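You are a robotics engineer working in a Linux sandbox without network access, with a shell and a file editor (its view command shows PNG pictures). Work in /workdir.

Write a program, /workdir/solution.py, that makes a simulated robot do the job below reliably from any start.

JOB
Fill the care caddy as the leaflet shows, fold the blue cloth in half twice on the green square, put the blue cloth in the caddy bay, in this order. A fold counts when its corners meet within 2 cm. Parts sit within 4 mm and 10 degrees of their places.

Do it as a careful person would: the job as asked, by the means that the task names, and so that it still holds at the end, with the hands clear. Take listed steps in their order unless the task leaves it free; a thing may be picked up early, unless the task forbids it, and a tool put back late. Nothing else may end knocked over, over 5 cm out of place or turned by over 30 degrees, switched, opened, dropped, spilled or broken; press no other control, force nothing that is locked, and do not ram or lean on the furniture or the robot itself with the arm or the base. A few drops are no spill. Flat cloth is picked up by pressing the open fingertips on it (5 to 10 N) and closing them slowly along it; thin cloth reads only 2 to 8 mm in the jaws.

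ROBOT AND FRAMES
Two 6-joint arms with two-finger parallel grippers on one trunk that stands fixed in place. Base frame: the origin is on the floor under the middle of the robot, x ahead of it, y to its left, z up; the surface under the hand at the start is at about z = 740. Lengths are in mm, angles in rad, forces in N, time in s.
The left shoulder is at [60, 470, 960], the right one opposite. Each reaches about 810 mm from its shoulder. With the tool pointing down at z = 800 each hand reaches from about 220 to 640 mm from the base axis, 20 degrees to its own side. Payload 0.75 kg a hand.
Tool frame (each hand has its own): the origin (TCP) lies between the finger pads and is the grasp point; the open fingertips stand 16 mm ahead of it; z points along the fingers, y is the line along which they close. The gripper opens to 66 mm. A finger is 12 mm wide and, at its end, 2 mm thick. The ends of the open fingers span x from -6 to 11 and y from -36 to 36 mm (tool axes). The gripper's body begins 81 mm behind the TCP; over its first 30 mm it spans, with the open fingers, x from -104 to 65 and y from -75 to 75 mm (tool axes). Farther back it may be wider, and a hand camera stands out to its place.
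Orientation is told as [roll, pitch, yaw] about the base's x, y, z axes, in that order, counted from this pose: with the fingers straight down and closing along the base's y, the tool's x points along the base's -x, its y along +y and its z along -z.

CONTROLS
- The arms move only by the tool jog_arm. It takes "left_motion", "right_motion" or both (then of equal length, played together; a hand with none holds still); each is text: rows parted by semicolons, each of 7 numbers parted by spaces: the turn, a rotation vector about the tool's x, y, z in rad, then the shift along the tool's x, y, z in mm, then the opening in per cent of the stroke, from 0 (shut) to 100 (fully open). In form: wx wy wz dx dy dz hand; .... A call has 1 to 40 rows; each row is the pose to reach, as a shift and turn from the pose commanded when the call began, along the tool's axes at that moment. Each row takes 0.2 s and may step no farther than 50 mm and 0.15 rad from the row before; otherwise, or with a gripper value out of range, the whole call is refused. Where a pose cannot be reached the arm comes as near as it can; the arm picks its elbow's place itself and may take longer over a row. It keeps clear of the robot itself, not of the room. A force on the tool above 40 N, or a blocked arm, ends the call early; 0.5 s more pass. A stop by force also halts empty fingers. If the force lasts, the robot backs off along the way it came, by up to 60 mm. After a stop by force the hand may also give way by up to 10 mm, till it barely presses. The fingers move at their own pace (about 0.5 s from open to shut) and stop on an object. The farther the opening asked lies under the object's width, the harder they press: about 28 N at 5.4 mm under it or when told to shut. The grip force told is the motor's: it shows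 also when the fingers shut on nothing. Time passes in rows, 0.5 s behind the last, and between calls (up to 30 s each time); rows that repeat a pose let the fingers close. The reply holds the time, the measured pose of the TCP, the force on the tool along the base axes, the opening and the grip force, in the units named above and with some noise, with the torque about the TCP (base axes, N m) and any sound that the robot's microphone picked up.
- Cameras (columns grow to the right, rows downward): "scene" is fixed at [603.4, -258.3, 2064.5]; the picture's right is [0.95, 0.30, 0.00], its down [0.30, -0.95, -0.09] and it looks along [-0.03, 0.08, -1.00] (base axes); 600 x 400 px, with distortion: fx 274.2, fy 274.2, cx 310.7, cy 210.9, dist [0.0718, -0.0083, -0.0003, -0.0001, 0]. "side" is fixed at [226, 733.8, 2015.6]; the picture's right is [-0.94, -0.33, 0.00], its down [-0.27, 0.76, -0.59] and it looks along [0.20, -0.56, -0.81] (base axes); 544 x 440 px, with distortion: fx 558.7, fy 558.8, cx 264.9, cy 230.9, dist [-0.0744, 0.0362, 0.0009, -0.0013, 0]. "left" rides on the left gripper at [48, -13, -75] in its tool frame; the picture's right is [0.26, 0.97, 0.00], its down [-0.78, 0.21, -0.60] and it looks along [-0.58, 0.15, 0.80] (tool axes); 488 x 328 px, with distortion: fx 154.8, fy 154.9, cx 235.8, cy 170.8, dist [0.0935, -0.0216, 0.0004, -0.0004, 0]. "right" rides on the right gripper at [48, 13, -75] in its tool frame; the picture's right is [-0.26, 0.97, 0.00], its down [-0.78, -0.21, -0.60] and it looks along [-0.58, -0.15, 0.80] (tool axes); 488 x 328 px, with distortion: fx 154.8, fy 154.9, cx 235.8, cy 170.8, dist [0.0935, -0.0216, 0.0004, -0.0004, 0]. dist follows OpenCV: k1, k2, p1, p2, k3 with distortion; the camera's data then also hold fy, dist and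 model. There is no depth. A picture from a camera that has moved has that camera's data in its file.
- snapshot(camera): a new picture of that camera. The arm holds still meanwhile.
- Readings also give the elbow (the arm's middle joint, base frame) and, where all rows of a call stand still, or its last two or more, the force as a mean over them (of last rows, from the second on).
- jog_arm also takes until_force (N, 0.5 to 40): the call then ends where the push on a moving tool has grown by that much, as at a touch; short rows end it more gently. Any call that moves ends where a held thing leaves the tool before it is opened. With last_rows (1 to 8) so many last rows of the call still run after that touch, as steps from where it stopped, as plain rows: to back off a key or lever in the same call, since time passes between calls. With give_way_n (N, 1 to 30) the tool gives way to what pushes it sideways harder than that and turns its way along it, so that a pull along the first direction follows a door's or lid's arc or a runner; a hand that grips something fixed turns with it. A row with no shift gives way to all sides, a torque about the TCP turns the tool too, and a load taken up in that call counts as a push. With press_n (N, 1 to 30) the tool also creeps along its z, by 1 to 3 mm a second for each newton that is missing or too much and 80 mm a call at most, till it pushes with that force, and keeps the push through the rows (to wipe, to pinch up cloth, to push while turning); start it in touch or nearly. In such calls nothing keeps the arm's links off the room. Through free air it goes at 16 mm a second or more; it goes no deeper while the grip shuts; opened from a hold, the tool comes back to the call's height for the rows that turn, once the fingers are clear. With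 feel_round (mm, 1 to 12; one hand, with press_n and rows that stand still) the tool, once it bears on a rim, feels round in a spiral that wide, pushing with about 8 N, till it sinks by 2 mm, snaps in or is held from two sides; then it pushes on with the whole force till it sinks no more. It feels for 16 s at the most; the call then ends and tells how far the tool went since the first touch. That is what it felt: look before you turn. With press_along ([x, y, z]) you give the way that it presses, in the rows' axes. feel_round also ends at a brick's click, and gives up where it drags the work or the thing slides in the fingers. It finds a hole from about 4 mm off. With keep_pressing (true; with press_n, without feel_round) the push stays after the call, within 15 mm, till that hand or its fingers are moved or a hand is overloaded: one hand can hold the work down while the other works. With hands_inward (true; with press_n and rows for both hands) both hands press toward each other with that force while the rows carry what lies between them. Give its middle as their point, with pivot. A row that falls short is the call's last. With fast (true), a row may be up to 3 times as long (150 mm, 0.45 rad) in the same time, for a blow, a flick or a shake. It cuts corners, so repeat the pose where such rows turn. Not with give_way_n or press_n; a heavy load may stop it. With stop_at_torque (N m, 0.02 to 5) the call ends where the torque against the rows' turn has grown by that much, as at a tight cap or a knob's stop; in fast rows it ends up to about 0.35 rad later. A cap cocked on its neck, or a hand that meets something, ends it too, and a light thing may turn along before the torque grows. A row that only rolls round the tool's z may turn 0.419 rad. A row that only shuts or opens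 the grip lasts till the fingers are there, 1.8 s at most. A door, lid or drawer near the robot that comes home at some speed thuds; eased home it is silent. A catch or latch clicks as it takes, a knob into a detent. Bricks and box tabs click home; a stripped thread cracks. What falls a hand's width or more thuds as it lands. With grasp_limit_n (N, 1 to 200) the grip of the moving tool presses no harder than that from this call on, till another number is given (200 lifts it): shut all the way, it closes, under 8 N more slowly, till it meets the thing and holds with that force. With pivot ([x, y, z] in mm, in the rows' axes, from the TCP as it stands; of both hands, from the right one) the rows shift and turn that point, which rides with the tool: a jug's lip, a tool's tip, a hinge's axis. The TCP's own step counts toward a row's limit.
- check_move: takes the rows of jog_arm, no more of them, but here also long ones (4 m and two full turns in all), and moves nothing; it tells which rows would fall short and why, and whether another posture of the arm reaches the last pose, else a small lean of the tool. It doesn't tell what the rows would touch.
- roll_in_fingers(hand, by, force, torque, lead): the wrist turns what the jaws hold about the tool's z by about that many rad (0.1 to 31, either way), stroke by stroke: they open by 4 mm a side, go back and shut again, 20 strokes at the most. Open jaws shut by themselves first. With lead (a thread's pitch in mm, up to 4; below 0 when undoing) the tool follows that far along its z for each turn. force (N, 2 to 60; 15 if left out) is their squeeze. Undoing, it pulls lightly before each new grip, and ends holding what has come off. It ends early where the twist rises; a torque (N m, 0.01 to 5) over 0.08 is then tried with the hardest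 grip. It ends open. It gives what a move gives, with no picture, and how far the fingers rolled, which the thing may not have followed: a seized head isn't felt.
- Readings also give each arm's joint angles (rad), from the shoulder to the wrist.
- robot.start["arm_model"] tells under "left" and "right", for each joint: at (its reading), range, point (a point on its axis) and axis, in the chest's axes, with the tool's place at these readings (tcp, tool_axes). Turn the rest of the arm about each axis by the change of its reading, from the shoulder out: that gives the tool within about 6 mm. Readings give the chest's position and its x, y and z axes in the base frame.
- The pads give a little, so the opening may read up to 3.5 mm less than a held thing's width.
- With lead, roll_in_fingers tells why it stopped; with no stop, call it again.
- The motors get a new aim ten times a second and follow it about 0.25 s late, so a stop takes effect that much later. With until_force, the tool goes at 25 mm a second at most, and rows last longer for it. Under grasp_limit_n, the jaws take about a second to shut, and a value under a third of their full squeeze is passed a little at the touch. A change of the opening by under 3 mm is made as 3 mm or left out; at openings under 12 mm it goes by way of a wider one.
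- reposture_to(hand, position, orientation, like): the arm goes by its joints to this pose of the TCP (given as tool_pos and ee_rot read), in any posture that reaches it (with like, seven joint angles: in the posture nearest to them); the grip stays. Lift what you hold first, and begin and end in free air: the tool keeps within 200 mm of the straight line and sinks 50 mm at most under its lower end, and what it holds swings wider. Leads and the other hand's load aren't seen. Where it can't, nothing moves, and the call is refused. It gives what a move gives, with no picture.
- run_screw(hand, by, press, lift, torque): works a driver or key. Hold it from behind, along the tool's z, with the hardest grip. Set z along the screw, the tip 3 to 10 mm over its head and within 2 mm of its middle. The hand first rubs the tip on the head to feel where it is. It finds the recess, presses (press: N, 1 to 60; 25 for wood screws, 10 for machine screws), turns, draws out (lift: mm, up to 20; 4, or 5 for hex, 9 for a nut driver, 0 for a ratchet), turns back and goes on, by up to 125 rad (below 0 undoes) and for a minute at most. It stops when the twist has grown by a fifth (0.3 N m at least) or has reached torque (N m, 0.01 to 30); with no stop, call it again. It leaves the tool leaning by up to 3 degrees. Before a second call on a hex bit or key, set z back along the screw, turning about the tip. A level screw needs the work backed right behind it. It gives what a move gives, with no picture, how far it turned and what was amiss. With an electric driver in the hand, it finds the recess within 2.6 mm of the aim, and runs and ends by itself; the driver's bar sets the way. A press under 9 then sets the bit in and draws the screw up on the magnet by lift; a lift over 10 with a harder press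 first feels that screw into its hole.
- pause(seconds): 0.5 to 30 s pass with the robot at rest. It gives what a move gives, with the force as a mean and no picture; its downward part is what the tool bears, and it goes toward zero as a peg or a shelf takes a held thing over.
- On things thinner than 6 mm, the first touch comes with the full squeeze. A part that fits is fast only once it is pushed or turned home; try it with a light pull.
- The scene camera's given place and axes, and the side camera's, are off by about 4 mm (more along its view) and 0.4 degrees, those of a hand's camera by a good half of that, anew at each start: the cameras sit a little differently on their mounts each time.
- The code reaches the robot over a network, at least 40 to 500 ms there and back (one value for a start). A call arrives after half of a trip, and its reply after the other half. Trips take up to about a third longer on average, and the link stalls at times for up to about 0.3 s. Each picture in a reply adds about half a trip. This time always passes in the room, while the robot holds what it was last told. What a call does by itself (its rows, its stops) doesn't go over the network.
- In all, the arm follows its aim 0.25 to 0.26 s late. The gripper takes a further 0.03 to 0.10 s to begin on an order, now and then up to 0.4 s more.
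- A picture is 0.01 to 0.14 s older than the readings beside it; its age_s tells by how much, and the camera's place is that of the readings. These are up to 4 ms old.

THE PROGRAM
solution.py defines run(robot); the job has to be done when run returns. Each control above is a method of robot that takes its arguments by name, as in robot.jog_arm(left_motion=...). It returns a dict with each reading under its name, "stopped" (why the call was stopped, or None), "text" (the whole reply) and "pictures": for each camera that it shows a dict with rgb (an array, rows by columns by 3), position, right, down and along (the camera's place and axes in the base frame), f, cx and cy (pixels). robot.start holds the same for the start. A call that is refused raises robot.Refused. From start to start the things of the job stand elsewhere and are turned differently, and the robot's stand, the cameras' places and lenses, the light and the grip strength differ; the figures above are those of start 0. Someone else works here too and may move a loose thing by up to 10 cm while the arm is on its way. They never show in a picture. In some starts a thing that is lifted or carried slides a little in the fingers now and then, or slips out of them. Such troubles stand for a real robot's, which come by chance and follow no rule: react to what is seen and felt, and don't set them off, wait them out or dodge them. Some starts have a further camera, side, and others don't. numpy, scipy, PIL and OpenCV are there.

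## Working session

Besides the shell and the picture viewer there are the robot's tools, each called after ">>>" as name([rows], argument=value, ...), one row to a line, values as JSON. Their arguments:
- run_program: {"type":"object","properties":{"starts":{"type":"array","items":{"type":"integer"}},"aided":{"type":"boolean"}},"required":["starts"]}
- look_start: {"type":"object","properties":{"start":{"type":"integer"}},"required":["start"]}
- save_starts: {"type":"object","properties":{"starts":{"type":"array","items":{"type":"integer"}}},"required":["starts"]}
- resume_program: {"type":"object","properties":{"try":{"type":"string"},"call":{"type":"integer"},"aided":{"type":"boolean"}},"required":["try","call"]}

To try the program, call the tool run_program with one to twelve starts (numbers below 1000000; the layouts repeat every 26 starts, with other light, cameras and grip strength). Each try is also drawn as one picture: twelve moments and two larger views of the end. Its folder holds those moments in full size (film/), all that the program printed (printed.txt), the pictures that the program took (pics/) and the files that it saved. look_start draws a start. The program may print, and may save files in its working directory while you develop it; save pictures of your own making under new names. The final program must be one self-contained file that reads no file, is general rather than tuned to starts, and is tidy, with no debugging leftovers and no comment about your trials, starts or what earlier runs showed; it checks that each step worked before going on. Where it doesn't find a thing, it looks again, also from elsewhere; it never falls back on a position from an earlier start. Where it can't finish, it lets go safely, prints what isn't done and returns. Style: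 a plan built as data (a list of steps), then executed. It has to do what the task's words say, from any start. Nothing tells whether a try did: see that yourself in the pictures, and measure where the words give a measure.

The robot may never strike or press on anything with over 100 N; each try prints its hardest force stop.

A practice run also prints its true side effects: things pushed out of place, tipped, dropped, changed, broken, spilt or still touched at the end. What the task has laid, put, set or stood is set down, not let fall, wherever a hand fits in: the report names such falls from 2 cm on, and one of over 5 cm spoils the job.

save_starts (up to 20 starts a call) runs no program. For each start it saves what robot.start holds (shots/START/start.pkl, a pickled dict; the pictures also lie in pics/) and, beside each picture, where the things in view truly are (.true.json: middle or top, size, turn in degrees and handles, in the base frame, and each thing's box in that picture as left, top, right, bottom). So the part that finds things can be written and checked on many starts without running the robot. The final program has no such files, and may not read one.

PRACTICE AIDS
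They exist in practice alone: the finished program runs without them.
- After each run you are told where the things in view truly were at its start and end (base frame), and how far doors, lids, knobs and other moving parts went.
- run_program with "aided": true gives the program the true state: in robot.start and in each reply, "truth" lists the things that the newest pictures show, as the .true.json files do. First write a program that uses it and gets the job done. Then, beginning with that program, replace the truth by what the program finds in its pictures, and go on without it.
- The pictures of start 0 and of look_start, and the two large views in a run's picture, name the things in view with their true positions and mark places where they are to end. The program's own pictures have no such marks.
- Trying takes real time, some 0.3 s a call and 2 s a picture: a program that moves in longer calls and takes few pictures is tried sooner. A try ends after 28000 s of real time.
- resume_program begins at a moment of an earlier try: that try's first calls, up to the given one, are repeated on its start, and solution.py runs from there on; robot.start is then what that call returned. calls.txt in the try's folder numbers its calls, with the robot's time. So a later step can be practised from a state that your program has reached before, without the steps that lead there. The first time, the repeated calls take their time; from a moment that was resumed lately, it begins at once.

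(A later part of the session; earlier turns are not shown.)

```bash
cd /workdir; cat src/30_picture.py src/40_calibration.py
```

```text
# ---------------------------------------------------------------- pictures

def camera_pose(data):
    u, _, vt = np.linalg.svd(np.array([data["right"], data["down"], data["along"]], float).T)
    return pose(data["position"], u @ vt)


def white_of(rgb):
    """How a camera renders the light grey of the table, judged from the pale things in one picture."""
    pixels = rgb.reshape(-1, 3)[::5].astype(np.float32)
    bright, dim = pixels.max(1), pixels.min(1)
    pale = (bright - dim < 0.25 * bright) & (bright < 253)
    if pale.sum() < 200:
        return np.full(3, max(np.percentile(bright, 90), 60), np.float32)
    cast = np.median(pixels[pale & (dim >= np.percentile(dim[pale], 75))], 0)
    return np.float32(cast / cast.mean() * max(np.percentile(dim, 94), 120))


class Picture:
    """A picture with its camera, scaled to make the table white; one from a hand follows its arm's calibration."""

    def __init__(self, data, arm=None):
        self.focal = np.array([data["f"], data.get("fy", data["f"])], float)
        self.centre = np.array([data["cx"], data["cy"]], float) - 0.5
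        self.dist = np.array(data.get("dist", np.zeros(5)), float)
        self.camera = camera_pose(data)
        self.arm = arm
        self.raw = data["rgb"]
        self.size = self.raw.shape[:2]
        if arm:
            self.reading, self.joints, self.width = self.camera @ inverse(arm.told_mount), arm.joints, arm.width
            self.update()
        else:
            self.hidden, self.rgb = np.zeros(self.size, np.uint8), self.raw / white_of(self.raw)

    def update(self):
        self.tool = self.arm.corrected(self.reading, self.joints)
        self.camera = self.tool @ self.arm.true_mount()
        self.hidden, self.rgb = finger_mask(self), self.raw / self.arm.white

    @property
    def eye(self):
        return self.camera[:3, 3]

    def pixels(self, points, camera=None):
        local = apply(inverse(self.camera if camera is None else camera), points)
        depth = np.maximum(local[..., 2], 0.05 * np.hypot(local[..., 0], local[..., 1]) + 1e-6)
        x, y = local[..., 0] / depth, local[..., 1] / depth
        k1, k2, p1, p2, k3 = self.dist
        r2 = np.minimum(x * x + y * y, 3.6)
        gain = 1 + r2 * (k1 + r2 * (k2 + r2 * k3))
        bent = np.stack([x * gain + 2 * p1 * x * y + p2 * (r2 + 2 * x * x),
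                         y * gain + p1 * (r2 + 2 * y * y) + 2 * p2 * x * y], -1)
        return bent * self.focal + self.centre

    def rays(self, pixels):
        flat = (np.asarray(pixels, float).reshape(-1, 2) - self.centre) / self.focal
        flat = cv2.undistortPointsIter(flat[:, None], np.eye(3), self.dist, None, None, (3, 30, 1e-9))[:, 0]
        return unit(np.c_[flat, np.ones(len(flat))] @ self.camera[:3, :3].T)

    def on_plane(self, pixels, z):
        rays = self.rays(pixels)
        return self.eye + rays * (z - self.eye[2]) / np.minimum(rays[:, 2:], -1e-3)

    def sample(self, layer, pixels, outside=0.0):
        flat = pixels.reshape(-1, 2).astype(np.float32)
        count = len(flat)
        flat = np.resize(flat, (count // 1024 + 1, 1024, 2))
        values = cv2.remap(layer, flat, None, cv2.INTER_LINEAR, borderValue=(outside,) * 4)
        return values.reshape(-1, *layer.shape[2:])[:count].reshape(pixels.shape[:-1] + layer.shape[2:])

    def shows(self, pixels):
        return self.sample(self.hidden, pixels, 255) == 0

    def find_edges(self, edges, reach):
        """Look across each expected edge for the place where its colour signal falls off."""
        at = self.pixels(edges.points)
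        along = self.pixels(edges.points + 0.1 * edges.tangents) - at
        across = unit(np.c_[-along[:, 1], along[:, 0]])
        across *= np.sign(np.sum(across * (self.pixels(edges.points + 0.1 * edges.normals) - at), 1))[:, None]
        steps = np.arange(-reach - 1.5, reach + 1.51, 0.25)
        probes = at[:, None] + across[:, None] * steps[:, None]
        signal = np.einsum("nsc,nc->ns", self.sample(self.rgb, probes), edges.colours[:, :3])
        signal = np.maximum(signal + edges.colours[:, 3:], -0.03)
        fall = ndimage.gaussian_filter1d(signal[:, :-8] - signal[:, 8:], 1.5, axis=1)
        steps, rows = steps[4:-4], np.arange(len(at))
        peaks = np.zeros(fall.shape, bool)
        peaks[:, 1:-1] = (fall[:, 1:-1] >= fall[:, :-2]) & (fall[:, 1:-1] > fall[:, 2:])
        best = np.argmax(fall * peaks * np.exp(-0.5 * (steps / reach) ** 2), 1).clip(1, len(steps) - 2)
        before, peak, after = (fall[rows, best + k] for k in (-1, 0, 1))
        offset = steps[best] + 0.25 * np.clip(0.5 * (before - after) / np.minimum(before - 2 * peak + after, -1e-6), -1, 1)
        visible = self.shows(probes[:, ::3]).all(1)
        return EdgeHits(at + across * offset[:, None], across, visible, visible & peaks[rows, best] & (peak > 0.035))


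@dataclass
class Edges:
    """Points on expected edges; each one's colour signal is higher behind its normal than ahead of it."""
    points: np.ndarray
    tangents: np.ndarray
    normals: np.ndarray
    colours: np.ndarray

    @staticmethod
    def of(points, tangents, normals, colour):
        shape = np.shape(points)
        return Edges(*(np.broadcast_to(np.asarray(a, float), shape) for a in (points, tangents, normals)),
                     np.tile(SIGNALS[colour], (shape[0], 1)))

    @staticmethod
    def join(parts):
        return Edges(*(np.vstack(arrays) for arrays in zip(*(vars(part).values() for part in parts))))

    def moved(self, frame):
        axes = frame[:3, :3].T
        return Edges(apply(frame, self.points), self.tangents @ axes, self.normals @ axes, self.colours)

    def only(self, chosen):
        return Edges(*(array[chosen] for array in vars(self).values()))


@dataclass
class EdgeHits:
    pixels: np.ndarray
    across: np.ndarray
    visible: np.ndarray
    found: np.ndarray

    def misses(self, pixels):
        return np.sum((pixels - self.pixels) * self.across, 1)[self.found]


SIGNALS = {                       # weights of red, green, blue and one that make a colour stand out from the table
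    "red": (1.0, -0.6, -0.4, 0), "yellow": (0.5, 0.5, -1.0, 0), "purple": (0.6, -1.1, 0.5, 0),
    "orange": (1.0, 0.0, -1.0, 0), "green": (-1.0, 1.3, -0.3, 0), "blue": (-0.6, -0.4, 1.0, 0),
    "dark": (-0.33, -0.34, -0.33, 1), "light": (0.33, 0.34, 0.33, 0),
}


def signal_of(rgb, colour):
    return rgb @ np.float32(SIGNALS[colour][:3]) + SIGNALS[colour][3]


def rim(centre, radius, colour, count=24):
    around = circle(count)
    return Edges.of(np.asarray(centre) + radius * around, np.cross(UP, around), around, colour)


def rectangle(half_x, half_y, colour, spacing):
    sides = []
    for normal, depth, half in (((1, 0, 0), half_x, half_y), ((-1, 0, 0), half_x, half_y),
                                ((0, 1, 0), half_y, half_x), ((0, -1, 0), half_y, half_x)):
        tangent = np.cross(UP, normal)
        places = np.arange(-half + spacing / 2, half, spacing)[:, None]
        sides.append(Edges.of(depth * np.array(normal) + places * tangent, tangent, normal, colour))
    return Edges.join(sides)


def descend(misses, values, tolerance, rounds=2):
    """Robust least squares for values that are expected within about one of zero."""
    for _ in range(rounds):
        miss = misses(values)
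        if not len(miss):
            break
        slopes = np.array([misses(values + 1e-3 * step) - miss for step in np.eye(len(values))]).T / 1e-3
        weights = 1 / (1 + (miss / (tolerance + np.median(np.abs(miss)))) ** 2) / max(tolerance, 1) ** 2
        normal = slopes.T @ (weights[:, None] * slopes) + np.eye(len(values))
        values = values - np.linalg.solve(normal, slopes.T @ (weights * miss) + values)
    return values


def fit(edges_of, guess, pictures, spread, reaches, axes=np.eye(3)):
    """The pose near the guess at which a thing's edges lie on those in the pictures, and the share that then do.

    edges_of(eye) gives them in its own frame; spread tells how far it may be off along and about the axes (mm, degrees).
    """
    def frame_at(values):
        shift, twist = np.reshape(values * spread, (2, 3)) @ axes.T
        return pose(guess[:3, 3] + shift, turn(np.radians(twist)) @ guess[:3, :3])

    def misses(values):
        frame = frame_at(values)
        return np.concatenate([hits.misses(picture.pixels(apply(frame, points))) for picture, points, hits in terms])

    values = np.zeros(6)
    for reach in reaches:
        terms, frame = [], frame_at(values)
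        for picture in pictures:
            edges = edges_of(apply(inverse(frame), picture.eye))
            terms.append((picture, edges.points, picture.find_edges(edges.moved(frame), reach)))
        values = descend(misses, values, reach / 4)
    visible = sum(hits.visible.sum() for _, _, hits in terms)
    return frame_at(values), np.sum(np.abs(misses(values)) < 0.8) / max(visible, 12)


# ---------------------------------------------------------------- caddy, green square and calibration

CADDY_HALF = (95.0, 150.0)        # in the caddy's frame the bay lies towards -y, the pockets towards +y
HOLES = {"tub": (45.0, 117.8, 23.5), "bottle": (-45.0, 117.8, 17.25),           # x, y, radius
         "red": (60.0, 61.2, 11.25), "yellow": (0.0, 61.2, 11.25), "purple": (-60.0, 61.2, 11.25)}
RING_COLOURS = ("red", "yellow", "purple")
RING_RADIUS = 16.0
BAY_CENTRE, BAY_HALF = np.array([0.0, -55.0, 0.0]), 90.0
SQUARE_HALF = 300.0
SQUARE_EDGES = rectangle(SQUARE_HALF, SQUARE_HALF, "green", 15)


def caddy_edges(eye, holes=HOLES):
    """The caddy's edges in its own frame, without those whose near wall would blur them."""
    parts = []
    for name, (x, y, radius) in ((name, HOLES[name]) for name in holes):
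        if name in RING_COLOURS:
            hole = rim((x, y, 0), radius, name)
            parts += [rim((x, y, 0), RING_RADIUS, name),
                      Edges(hole.points, hole.tangents, -hole.normals, hole.colours)]
        else:
            parts.append(rim((x, y, 0), radius, "dark", 32))
    outline = rectangle(*CADDY_HALF, "dark", 10)
    facing = np.sum((eye - outline.points) * outline.normals, 1) > 0
    return Edges.join(parts + [outline.only(~facing)])


def leaflet_block(caddy):
    """The room behind the caddy, where the leaflet leans."""
    foot = caddy @ pose([CADDY_HALF[0] + 20, -100, TABLE - DECK], turn([0, np.radians(27), 0]))
    return Block(foot @ pose([100, 0, 150]), (100, 380, 150))


def table_grid(x_range, y_range, step, z):
    x, y = np.meshgrid(np.arange(*x_range, step), np.arange(*y_range, step), indexing="ij")
    return np.stack([x, y, np.full(x.shape, z)], -1)


def find_caddy(picture):
    """The caddy's pose from its three coloured rings, with a score, as this picture alone shows it."""
    step = 2.0
    grid = table_grid((200, 900), (-300, 550), step, DECK)
    pixels = picture.pixels(grid)
    rgb = picture.sample(picture.rgb, pixels) * picture.shows(pixels)[..., None]
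    distance = np.hypot(*np.mgrid[-12:13, -12:13]) * step
    on, inside, outside = (np.float32(m / m.sum()) for m in
                           (abs(distance - 13.6) < 2.6, distance < 7, abs(distance - 22) < 2.5))
    dark = np.clip((0.85 - cv2.filter2D(rgb.min(2), -1, outside)) * 4, 0, 1)
    peaks = {}
    for colour in RING_COLOURS:
        signal = signal_of(rgb, colour).clip(0)
        ring, core, surround = (cv2.filter2D(signal, -1, kernel) for kernel in (on, inside, outside))
        score = (ring - np.maximum(core, surround)) * dark
        found = np.argwhere((score == ndimage.maximum_filter(score, 9)) & (score > 0.015))
        peaks[colour] = sorted(((score[i, j], *grid[i, j]) for i, j in found), reverse=True)[:6]
    best = 0.0, None
    for triple in itertools.product(*peaks.values()):
        scores, (red, yellow, purple) = np.array(triple)[:, 0], np.array(triple)[:, 1:]
        score = np.prod(scores) ** (1 / 3)
        if 95 < norm(red - purple) < 150 and norm(yellow - (red + purple) / 2) < 6 and score > best[0]:
            yaw = np.radians(bearing(red - purple))
            centre = yellow - turn([0, 0, yaw]) @ [*HOLES["yellow"][:2], 0]
            best = score, (flat_pose(*centre[:2], yaw, DECK), picture.pixels(np.array([red, yellow, purple])))
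    return best


def find_square(pictures):
    """The green square's pose: where a square of its size covers most green and is rimmed by least."""
    step = 5.0
    grid = table_grid((0, 1200), (-1300, 200), step, TABLE)
    green = np.zeros(grid.shape[:2], np.float32)
    for picture in pictures:
        pixels = picture.pixels(grid)
        rgb = picture.sample(picture.rgb, pixels)
        seen = picture.shows(pixels) & (rgb.max(2) > 0.3) & (signal_of(rgb, "blue") < 0.15)
        green += np.where(signal_of(rgb, "green") > 0.18 * rgb.max(2), 1, -1) * seen
    offsets = np.stack(np.mgrid[-88:89, -88:89], -1) * step
    best = 0.0, None
    for yaw in np.radians(np.arange(-44, 45, 2)):
        kernel = np.float32(np.abs(offsets @ turn([0, 0, yaw])[:2, :2]).max(2) < SQUARE_HALF)
        score = cv2.filter2D(green, -1, kernel / kernel.sum(), borderType=cv2.BORDER_CONSTANT)
        if score.max() > best[0]:
            best = score.max(), flat_pose(*grid.reshape(-1, 3)[score.argmax(), :2], yaw)
    return best[1] if best[0] > 0.4 else None


def find_mount(arm, pictures):
    """Correct the camera's place on the hand by where the open fingers show in its pictures."""
    outlines = []
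    for side in (-1, 1):
        for start, end, normal in (((7.8, 2.8, 16), (17.0, 20.9, -28), (1, 0.5, 0)),
                                   ((-0.7, -0.2, 16), (-16.3, 4.1, -28), (-0.3, -1, 0))):
            points = (np.linspace(start, end, 45)[12:] + [0, pictures[0].width / 2, 0]) * [1, side, 1]
            outlines.append(Edges.of(points, unit(points[1] - points[0]), np.multiply(normal, [1, side, 1]), "dark"))
    blur = copy.copy(pictures[0])
    blur.rgb, blur.hidden, blur.camera = np.mean([p.rgb for p in pictures], 0), 0 * blur.hidden, arm.mount
    hand, _ = fit(lambda eye: Edges.join(outlines), np.eye(4), [blur], (2.5, 2, 4, 0.1, 0.1, 0.1), (12, 8, 5, 3, 2))
    arm.mount = inverse(hand) @ arm.mount


ERROR_SCALE = np.r_[np.radians([2, 1, 1, 5, 3, 3]), 5, 5, 1.0, 0.5, 0.5, 0.5, np.radians([0.25] * 3)]


class Calibration:
    """Finds the errors of both arms' readings together with the places of the caddy and the square."""

    def __init__(self, arms, caddy, square):
        self.arms, self.guesses = arms, (caddy, square)
        self.pictures, self.rings = [], []
        self.values = np.zeros(15 * len(arms) + 6)

    def unpack(self, values):
        errors = {arm: values[15 * k:15 * k + 15] * ERROR_SCALE for k, arm in enumerate(self.arms)}
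        marks = [guess @ flat_pose(15 * x, 15 * y, 0.04 * yaw, 0)
                 for guess, (x, y, yaw) in zip(self.guesses, values[-6:].reshape(2, 3))]
        return errors, marks

    def add(self, picture):
        """Take in a picture; its rings, where they show, give the first rough correction."""
        picture.update()
        self.pictures.append(picture)
        score, found = find_caddy(picture)
        if score > 0.06 and norm(found[0][:3, 3] - self.guesses[0][:3, 3]) < 120:
            centres = [[*HOLES[colour][:2], 0] for colour in RING_COLOURS]
            self.rings.append((picture, 0, centres, lambda at: 3 * (at - found[1]).ravel()))
            self.solve(self.rings, 3.0)

    def refine(self, reaches=(30, 20, 14, 10, 7, 5, 3.5, 2.5, 1.5)):
        """Fit the edges from coarse to fine; returns for each arm the share of visible edge points that fit."""
        for reach in reaches:
            terms, fitting = [], {arm: [] for arm in self.arms}
            for picture in self.pictures:
                caddy, square = self.unpack(self.values)[1]
                marks = [(1, square, SQUARE_EDGES)]
                if reach < 15:
                    marks.append((0, caddy, caddy_edges(apply(inverse(caddy), picture.eye), HOLES if reach < 6 else ())))
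                for index, mark, edges in marks:
                    edges = edges.only(np.linalg.norm(apply(mark, edges.points) - picture.eye, axis=1) < 650)
                    if len(edges.points):
                        hits = picture.find_edges(edges.moved(mark), reach)
                        terms.append((picture, index, edges.points, hits.misses))
                        good = np.sum(np.abs(hits.misses(picture.pixels(apply(mark, edges.points)))) < 0.8)
                        fitting[picture.arm].append((good, hits.visible.sum()))
            self.solve(terms + self.rings * (reach > 3), reach / 4, rounds=2)
        return {arm: good / max(visible, 1) for arm in self.arms for good, visible in [np.sum(fitting[arm], 0)]}

    def balance(self):
        """Take each camera's white from the table beside the caddy."""
        points = apply(self.caddy, table_grid((-220, -110), (-120, 150), 8, TABLE - DECK).reshape(-1, 3))
        for arm in self.arms:
            seen = np.vstack([p.sample(p.raw, p.pixels(points))[p.shows(p.pixels(points))]
                              for p in self.pictures if p.arm is arm]).astype(np.float32)
            if len(seen) > 200:
                arm.white = np.median(seen[seen.min(1) >= np.percentile(seen.min(1), 50)], 0)
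        for picture in self.pictures:
            picture.update()

    def solve(self, terms, tolerance, rounds=3):
        def misses(values):
            errors, marks = self.unpack(values)
            cameras = {p: p.arm.corrected(p.reading, p.joints, errors[p.arm]) @ p.arm.true_mount(errors[p.arm])
                       for p in {term[0] for term in terms}}
            return np.concatenate([measure(picture.pixels(apply(marks[index], points), cameras[picture]))
                                   for picture, index, points, measure in terms])

        self.values = descend(misses, self.values, tolerance, rounds)
        errors, (self.caddy, self.square) = self.unpack(self.values)
        for arm in self.arms:
            arm.errors = errors[arm]
        for picture in self.pictures:
            picture.update()


TRAVEL = TABLE + 170              # at this height of the tool everything on the table is passed over


def views(arm, target, blocks, spins, gazes, heights):
    """Poses from which the hand's camera looks down on the target, gaze degrees beside the tool's axis."""
    for swing, tilt, spin, gaze, height in itertools.product((-25, 0, 25), (-20, -5, 10, 25, 40), spins, gazes, heights):
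        tool = tool_pose((0, 0, 0), arm.heading_to(target) + swing, tilt, spin)
        sight = tool[:3, :3] @ turn([0, -np.radians(gaze), 0])[:, 2]
        eye = apply(tool, arm.mount[:3, 3])
        tool = shifted(tool, target - (target[2] - height - eye[2]) / min(sight[2], -0.01) * sight - eye)
        joints = arm.joints_for(tool)
        if (sight[2] < -0.6 and tool[0, 3] > 290 and arm.slack(tool) > 5 and abs(joints[3]) < 1.25
                and clearance(apply(tool, np.vstack([HAND_POINTS, [0, 0, FINGERTIP]])), blocks) > 45):
            yield tool, joints, sight


def unlike_views(arm, target, count, blocks):
    """Some views of the target from postures as unlike as can be."""
    options = [(joints * [4, 2, 2, 2, 1.5, 1], tool) for tool, joints, _ in
               views(arm, target, blocks, range(-120, 121, 30), (5, 28), (TRAVEL, TRAVEL + 70))]
    chosen = sorted(options, key=lambda option: abs(option[0][3]) + abs(option[0][5]))[:1]
    while 0 < len(chosen) < min(count, len(options)):
        chosen.append(max(options, key=lambda option: min(norm(option[0] - c[0]) for c in chosen)))
    return [tool for _, tool in sorted(chosen, key=lambda option: option[0][5])]


def best_view(arm, target, blocks, height=TRAVEL + 30, sight=(0.2, 0, -1), gazes=(15,)):
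    """The view of the target that comes nearest to the wanted line of sight, if there is any."""
    options = [(np.degrees(np.arccos(min(has @ unit(sight), 1))) + 8 * abs(joints[3]) + 5 * abs(joints[5]), tool)
               for tool, joints, has in views(arm, target, blocks, range(-90, 91, 30), gazes, (height,))]
    return min(options, key=lambda option: option[0])[1] if options else None


def park(arm):
    """Lift the hand and take it aside, out of the other's way."""
    rise(arm)
    heading = 0 if arm.name == "left" else -25
    arm.swing(tool_pose(arm.shoulder + 290 * level(heading) + [0, 0, 40], heading))


def rise(arm, height=TRAVEL):
    if arm.tool[2, 3] < height - 15:
        arm.lift(height)


def calibrate(robot, left, right):
    """Look at the caddy and the square from many sides until the arms' errors are known."""
    pictures = [Picture(data, {"left": left, "right": right}.get(name))
                for name, data in robot.start["pictures"].items()]
    park(right)
    caddy = square = None
    for y in (200, 50, 350, -50, None):
        score, found = max(map(find_caddy, pictures), key=lambda result: result[0])
        caddy = found[0] if score > 0.08 else None
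        square = find_square(pictures)
        if y is None or (caddy is not None and square is not None):
            break
        left.swing(tool_pose([380, y, TRAVEL + 70], -20))
        pictures += [left.look(), right.look(), Picture(robot.snapshot(camera="scene")["pictures"]["scene"])]
    if caddy is None or square is None:
        raise Trouble("the caddy or the green square is not to be seen")
    calibration = Calibration((left, right), caddy, square)
    holes = apply(caddy, [0, 80, 0])
    corners = sorted(apply(square, [(x, y, 0) for x in (-260, 260) for y in (-260, 260)]),
                     key=lambda corner: corner[0])[:2]
    for arm, targets in ((left, [(holes, 7)]), (right, [(apply(caddy, [0, 20, 0]), 4)] + [(corner, 3) for corner in corners])):
        pictures = []
        for target, count in targets:
            for tool in unlike_views(arm, target, count, ROBOT_BLOCKS + [leaflet_block(caddy)]):
                arm.swing(tool)
                pictures.append(arm.look())
        park(arm)
        find_mount(arm, pictures)
        for picture in pictures:
            calibration.add(picture)
    calibration.balance()
    shares = calibration.refine()
    print(f"calibrated on {len(calibration.pictures)} pictures;",
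          ", ".join(f"{share:.0%} of the {arm.name} camera's edges fit" for arm, share in shares.items()))
    calibration.rings = []
    return calibration
```

```bash
cd /workdir; cat src/50_parts.py src/55_bench.py
```

```text
# ---------------------------------------------------------------- the parts and how they are found

HUES = {"red": (2, 12), "orange": (34, 8), "yellow": (46, 7), "green": (143, 18), "purple": (266, 18),
        "blue": (213, 16)}        # middle and spread, in degrees


def likeness(rgb, colour):
    """How surely each pixel has this colour, from 0 to 1."""
    hue, saturation, value = np.moveaxis(cv2.cvtColor(np.float32(rgb), cv2.COLOR_RGB2HSV), -1, 0)
    if colour == "dark":
        return np.clip((0.6 - value) * 5, 0, 1) * np.clip((0.45 - saturation) * 5, 0, 1)
    middle, spread = HUES[colour]
    return np.exp(-0.5 * (((hue - middle + 180) % 360 - 180) / spread) ** 2) * np.clip((saturation - 0.2) * 5, 0, 1)


@dataclass(eq=False)
class Part:
    """A round thing; its frame has its origin in its foot and z along its axis."""
    name: str
    profile: list                 # from the foot's middle on: radius, height, colour of the face up to there
    marks: list                   # heights on the axis with the colour that shows there
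    bodies: list                  # the cylinders that enclose it: radius, height
    grip: float                   # the height at which it is held
    pose: np.ndarray = None
    home: bool = False

    @property
    def radius(self):
        return self.bodies[0][0]

    @property
    def height(self):
        return self.bodies[-1][1]

    @property
    def upright(self):
        return self.pose[2, 2] > 0.8

    def middle(self, frame=None):
        return apply(self.pose if frame is None else frame, UP * self.grip)

    def blocks(self, frame=None):
        frame = self.pose if frame is None else frame
        return [Block(frame @ pose(UP * height / 2), (radius, height / 2), round=True) for radius, height in self.bodies]

    def edges(self, eye):
        """The outlines of its coloured faces as seen from this point of its frame."""
        corners = np.array([(0, 0)] + [step[:2] for step in self.profile], float)
        colours = [step[2] for step in self.profile]
        slopes = unit(np.diff(corners, axis=0))
        around, found = circle(28), []

        def at(direction, section):
            return section[0] * direction + section[1] * UP

        def facing(k):
            return np.sum(unit(eye - at(around, corners[k])) * at(around, (slopes[k, 1], -slopes[k, 0])), 1)

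        for k, colour in enumerate(colours):
            if colour is None:
                continue
            for other, corner, sign in ((k - 1, k, -1), (k + 1, k + 1, 1)):
                if 0 <= other < len(colours):
                    rim_points = Edges.of(at(around, corners[corner]), np.cross(UP, around), sign * at(around, slopes[k]), colour)
                    found.append(rim_points.only((facing(k) > 0) & (facing(other) <= 0) if colours[other] == colour else
                                                 facing(k) > 0.2))
            (radius, height), (outward, upward) = corners[k], slopes[k]
            across = upward * np.hypot(*eye[:2])
            towards = radius * upward + (eye[2] - height) * outward
            if abs(towards) < 0.9 * abs(across):
                for side in (-1, 1):
                    direction = level(bearing(eye) + side * np.degrees(np.arccos(towards / across)))
                    count = int(norm(corners[k + 1] - corners[k]) / 2.5)
                    points = np.linspace(at(direction, corners[k]), at(direction, corners[k + 1]), count + 2)[1:-1]
                    found.append(Edges.of(points, at(direction, slopes[k]), at(direction, (upward, -outward)), colour))
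        return Edges.join(found)


def make_parts():
    parts = [
        Part("tub", [(22.2, 0, None), (22.2, 17, None), (22.2, 36, "green"), (22.2, 46.4, None), (17.9, 46.4, None),
                     (0, 46.4, "orange")], [(25, "green"), (46, "orange")], [(22, 48)], 38),
        Part("lid", [(23.9, 0.5, "green"), (23.9, 13, "green"), (0, 13, "green")], [(7, "green")], [(24, 13)], 6.5),
        Part("bottle", [(15.9, 0, "orange"), (15.9, 19.7, "orange"), (15.9, 47, None), (15.9, 54.3, "orange"),
                        (5.8, 69.2, "orange"), (0, 69.2, None)], [(8, "orange"), (58, "orange")], [(16, 66), (7, 90)], 45),
        Part("cap", [(9, 0, "dark"), (9, 21, "dark"), (6.5, 25, "dark"), (0, 25, "dark")],
             [(6, "dark"), (19, "dark")], [(9, 25)], 13)]
    parts += [Part(colour, [(9.8, 0, colour), (9.8, 49.4, colour), (4.6, 54.3, colour), (0, 54.3, colour)],
                   [(10, colour), (27, colour), (44, colour)], [(10, 54), (bristles, 107)], 45)
              for colour, bristles in zip(RING_COLOURS, (8.5, 6.5, 4.5))]
    return {part.name: part for part in parts}


def lying_pose(part, heading):
    return pose(UP * part.radius, turn([0, 0, np.radians(heading)]) @ turn([0, np.pi / 2, 0]))


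def resting_spread(frame, across=8.0):
    """How far a thing that stands or lies on something may be off a guess."""
    return (across, across, 1.5, 0.7, 0.7, 0.0) if frame[2, 2] > 0.8 else (across, across, 1.5, 1.5, 1.5, 15.0)


def candidates(part, pictures, grid, count=5):
    """The poses on the grid at which the part's colours show on its axis and not beside it."""
    step, slices = grid[1, 0, 0] - grid[0, 0, 0], {}

    def seen(colour, point):
        height = round(point[2])
        if (colour, height) not in slices:
            total, views = 0, 0
            for picture in pictures:
                pixels = picture.pixels(grid + UP * height)
                weight = picture.shows(pixels) / np.sum((grid - picture.eye) ** 2, -1) * 300 ** 2
                total, views = total + weight * picture.sample(likeness(picture.rgb, colour), pixels), views + weight
            slices[colour, height] = ndimage.gaussian_filter(total / (views + 0.2), part.radius / 3 / step)
        return np.roll(slices[colour, height], -np.round(point[:2] / step).astype(int), (0, 1))

    found = []
    for frames in ([np.eye(4)], [lying_pose(part, heading) for heading in range(0, 360, 20)]):
        frames = [shifted(frame, -part.middle(frame) * [1, 1, 0]) for frame in frames]
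        scores = []
        for frame in frames:
            beside = [way for way in circle(8) @ frame[:3, :3].T if abs(way[2]) < 0.1]
            scores.append(np.mean([seen(colour, mark) - np.mean([seen(colour, mark + (part.radius + 8) * way) for way in beside], 0)
                                   for height, colour in part.marks for mark in [apply(frame, UP * height)]], 0))
        best, which = np.max(scores, 0), np.argmax(scores, 0)
        peaks = np.argwhere((best == ndimage.maximum_filter(best, int(25 / step))) & (best > max(0.06, 0.3 * best.max())))
        for i, j in sorted(peaks, key=lambda peak: -best[tuple(peak)])[:count]:
            found.append(shifted(frames[which[i, j]], grid[i, j]))
    return found


def agreement(part, frame, pictures):
    """The share of the part's outline that shows as an edge with its colour just inside and another just outside."""
    fitting = visible = 0
    for picture in pictures:
        edges = part.edges(apply(inverse(frame), picture.eye)).moved(frame)
        if not len(edges.points):
            continue
        hits, at = picture.find_edges(edges, 1.5), picture.pixels(edges.points)
        sides = picture.sample(picture.rgb, np.array([at - 1.5 * hits.across, at + 2.5 * hits.across]))
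        inside, outside = sum(likeness(sides, colour) * np.all(edges.colours == SIGNALS[colour], 1)
                              for colour in {step[2] for step in part.profile if step[2]})
        close = np.abs(np.sum((at - hits.pixels) * hits.across, 1)) < 1.0
        weight = (200 / max(norm(picture.eye - frame[:3, 3]), 200)) ** 2
        fitting += weight * np.sum(hits.found * close * np.clip(2 * (inside - outside), 0, 1))
        visible += weight * hits.visible.sum()
    return fitting / max(visible, 12)


def end_for_end(part, frame):
    """A lying part's pose with its coloured length turned round."""
    middle = np.mean([height for height, _ in part.marks])
    return frame @ pose(2 * middle * UP, np.diag([1.0, -1.0, -1.0]))


def right_way_round(part, frame, pictures):
    """From -1 to 1, how surely a lying cap's black mouth or a brush's bristles are at the end where the pose has them."""
    votes = 0.0
    for picture, (sign, way) in itertools.product(pictures, ((1, frame), (-1, end_for_end(part, frame)))):
        if part.name == "cap":
            facing = unit(way[:3, 3] - picture.eye) @ way[:3, 2]
            patches = picture.pixels(apply(way, np.vstack([2 * circle(8), 4.5 * circle(8)])[:, None] + 1.5 * circle(4)))
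            body = picture.pixels(apply(way, 4 * circle(4)[:, None] + np.arange(8, 21, 2)[:, None] * UP))
            if facing > 0.35 and picture.shows(patches).all() and picture.shows(body).all():
                darkest = picture.sample(picture.rgb, patches).mean((1, 2)).min() / np.median(picture.sample(picture.rgb, body))
                votes += sign * 3 * (facing - 0.25) * np.clip((0.45 - darkest) * 6, -0.7, 1)
        elif part.name in RING_COLOURS:
            axis = apply(way, np.arange(76, 102, 3)[:, None] * UP)
            aside = 13 * unit(np.cross(axis - picture.eye, way[:3, 2]))
            pixels = picture.pixels(np.array([axis, axis + aside, axis - aside]))
            if picture.shows(pixels).all():
                on, *beside = picture.sample(picture.rgb, pixels)
                votes += sign * 2 * np.median(np.min(np.linalg.norm(beside - on, axis=-1), 0))
    return float(np.clip(votes, -1, 1))


def search(part, pictures, grid):
    """The part's possible poses in these pictures with their scores, the best first."""
    results = []
    for guess in candidates(part, pictures, grid):
        pair = []
        for frame in [guess] if guess[2, 2] > 0.5 else [guess, end_for_end(part, guess)]:
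            frame, _ = fit(part.edges, frame, pictures, resting_spread(frame), (5, 4, 3, 2, 1.5))
            score = agreement(part, frame, pictures)
            pair.append((score + 0.3 * (frame[2, 2] < 0.5) * right_way_round(part, frame, pictures), score, frame))
        results.append(max(pair, key=lambda option: option[0])[1:])
    return sorted(results, key=lambda result: -result[0] - 0.1 * (result[1][2, 2] > 0.5 and part.name != "cap"))


# ---------------------------------------------------------------- what is known about the bench

SEATS = {"lid": ("tub", 40.0), "cap": ("bottle", 70.0)}      # what they go on, and the height of their foot on it
LEAST_SCORE = {"cap": 0.68, "tub": 0.33, "bottle": 0.36}     # the agreement from which a part counts as found


class Bench:
    """The arms and the things on the table, as last seen."""

    def __init__(self, robot):
        self.robot = robot
        self.left, self.right = self.arms = Arm(robot, "left"), Arm(robot, "right")
        self.parts = make_parts()
        self.caddy = self.square = self.leaflet = self.busy = None

    def calibrate(self):
        calibration = calibrate(self.robot, self.left, self.right)
        self.caddy, self.square = calibration.caddy, calibration.square
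        self.leaflet = leaflet_block(self.caddy)

    def use(self, arm):
        """Give the table to this arm."""
        if self.busy not in (None, arm):
            park(self.busy)
        self.busy = arm

    def goal(self, part):
        """The pose in which the leaflet shows the part."""
        if part.name in SEATS:
            seat, height = SEATS[part.name]
            return pose(apply(self.parts[seat].pose, height * UP))
        return self.caddy @ pose([*HOLES[part.name][:2], FLOOR - DECK])

    def sight_caddy(self, picture):
        """The caddy's pose as this picture shows it; what is in the caddy is kept in step with it."""
        seen, share = fit(caddy_edges, self.caddy, [picture], (3, 3, 2, 0.3, 0.3, 0.7), (5, 3.5, 2.5, 1.5))
        print("   caddy %.2f" % share, (seen - self.caddy)[:3, 3], np.degrees(turn_vector(seen @ inverse(self.caddy))))
        if share < 0.25:
            return self.caddy
        change = flat_pose(*seen[:2, 3], np.radians(bearing(seen[:3, 0])), DECK) @ inverse(self.caddy)
        self.caddy = change @ self.caddy
        for part in self.parts.values():
            part.pose = change @ part.pose if part.home else part.pose
        return seen

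    def loose(self):
        return [part for part in self.parts.values() if not part.home]

    def fixtures(self):
        return ROBOT_BLOCKS + [self.leaflet, Block(self.caddy @ pose(-10 * UP), (*CADDY_HALF, 10))]

    def blocks(self, *without):
        return self.fixtures() + [block for part in self.parts.values()
                                  if part.pose is not None and part not in without for block in part.blocks()]

    def grid(self):
        """Where loose parts are looked for."""
        x, y = self.caddy[:2, 3]
        return table_grid((x - 252, x + 130), (y - 560, y + 190), 3, TABLE)

    def view(self, arm, target, **options):
        """A picture of the target, if this arm can get one."""
        tool = best_view(arm, target, self.fixtures(), **options)
        if tool is None:
            return []
        self.use(arm)
        rise(arm)
        arm.opening = STROKE
        arm.swing(tool)
        return [arm.look()]

    def find(self, part, pictures):
        """The part's pose on the table, if these pictures show it where nothing else is."""
        others = [block for other in self.parts.values() if other is not part and other.home for block in other.blocks()]
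        for score, frame in search(part, pictures, self.grid()):
            if score > LEAST_SCORE.get(part.name, 0.5) and clearance(part.middle(frame), self.fixtures() + others) > 0:
                return frame
        return None

    def survey(self, wanted):
        """Find the loose parts anew; look on from elsewhere while the wanted one does not show."""
        rounds = (((-150, -340), (-150, -220), (-150, -100), (-150, 10), (-150, 110)),
                  ((-60, -430), (-70, -280), (-80, -140), (-190, -40), (-190, 70)))
        pictures = []
        for part in self.loose():
            part.pose = None
        for spots, height, lean in zip(rounds, (TRAVEL + 85, TRAVEL + 20), (0.3, 0.1)):
            for x, y in spots:
                spot = apply(self.caddy, [x, y, TABLE - DECK])
                pictures += self.view(self.right if spot[1] < -30 else self.left, spot,
                                      height=height, sight=(lean, 0, -1), gazes=(8,))
            for part in self.loose():
                part.pose = self.find(part, pictures)
            if wanted.pose is not None:
                break
        for part in self.loose():
            if part.pose is not None and not part.upright:
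                self.orient(part, pictures)

    def orient(self, part, pictures):
        """Make sure which end of a lying part is which, from views along its axis if need be."""
        for arm, end in itertools.product(sorted(self.arms, key=lambda arm: arm.sign * part.pose[1, 3]), (-1, 1)):
            if abs(right_way_round(part, part.pose, pictures)) > 0.6:
                break
            sight = end * part.pose[:3, 2] * (1.1 if part.name == "cap" else 0.3) - UP
            pictures = pictures + self.view(arm, part.middle(), height=TRAVEL - 20, sight=sight, gazes=(5, 20, 35))
            part.pose, _ = fit(part.edges, part.pose, pictures[-1:], resting_spread(part.pose, 3), (4, 2.5, 1.5))
        if right_way_round(part, part.pose, pictures) < 0:
            part.pose = end_for_end(part, part.pose)
```

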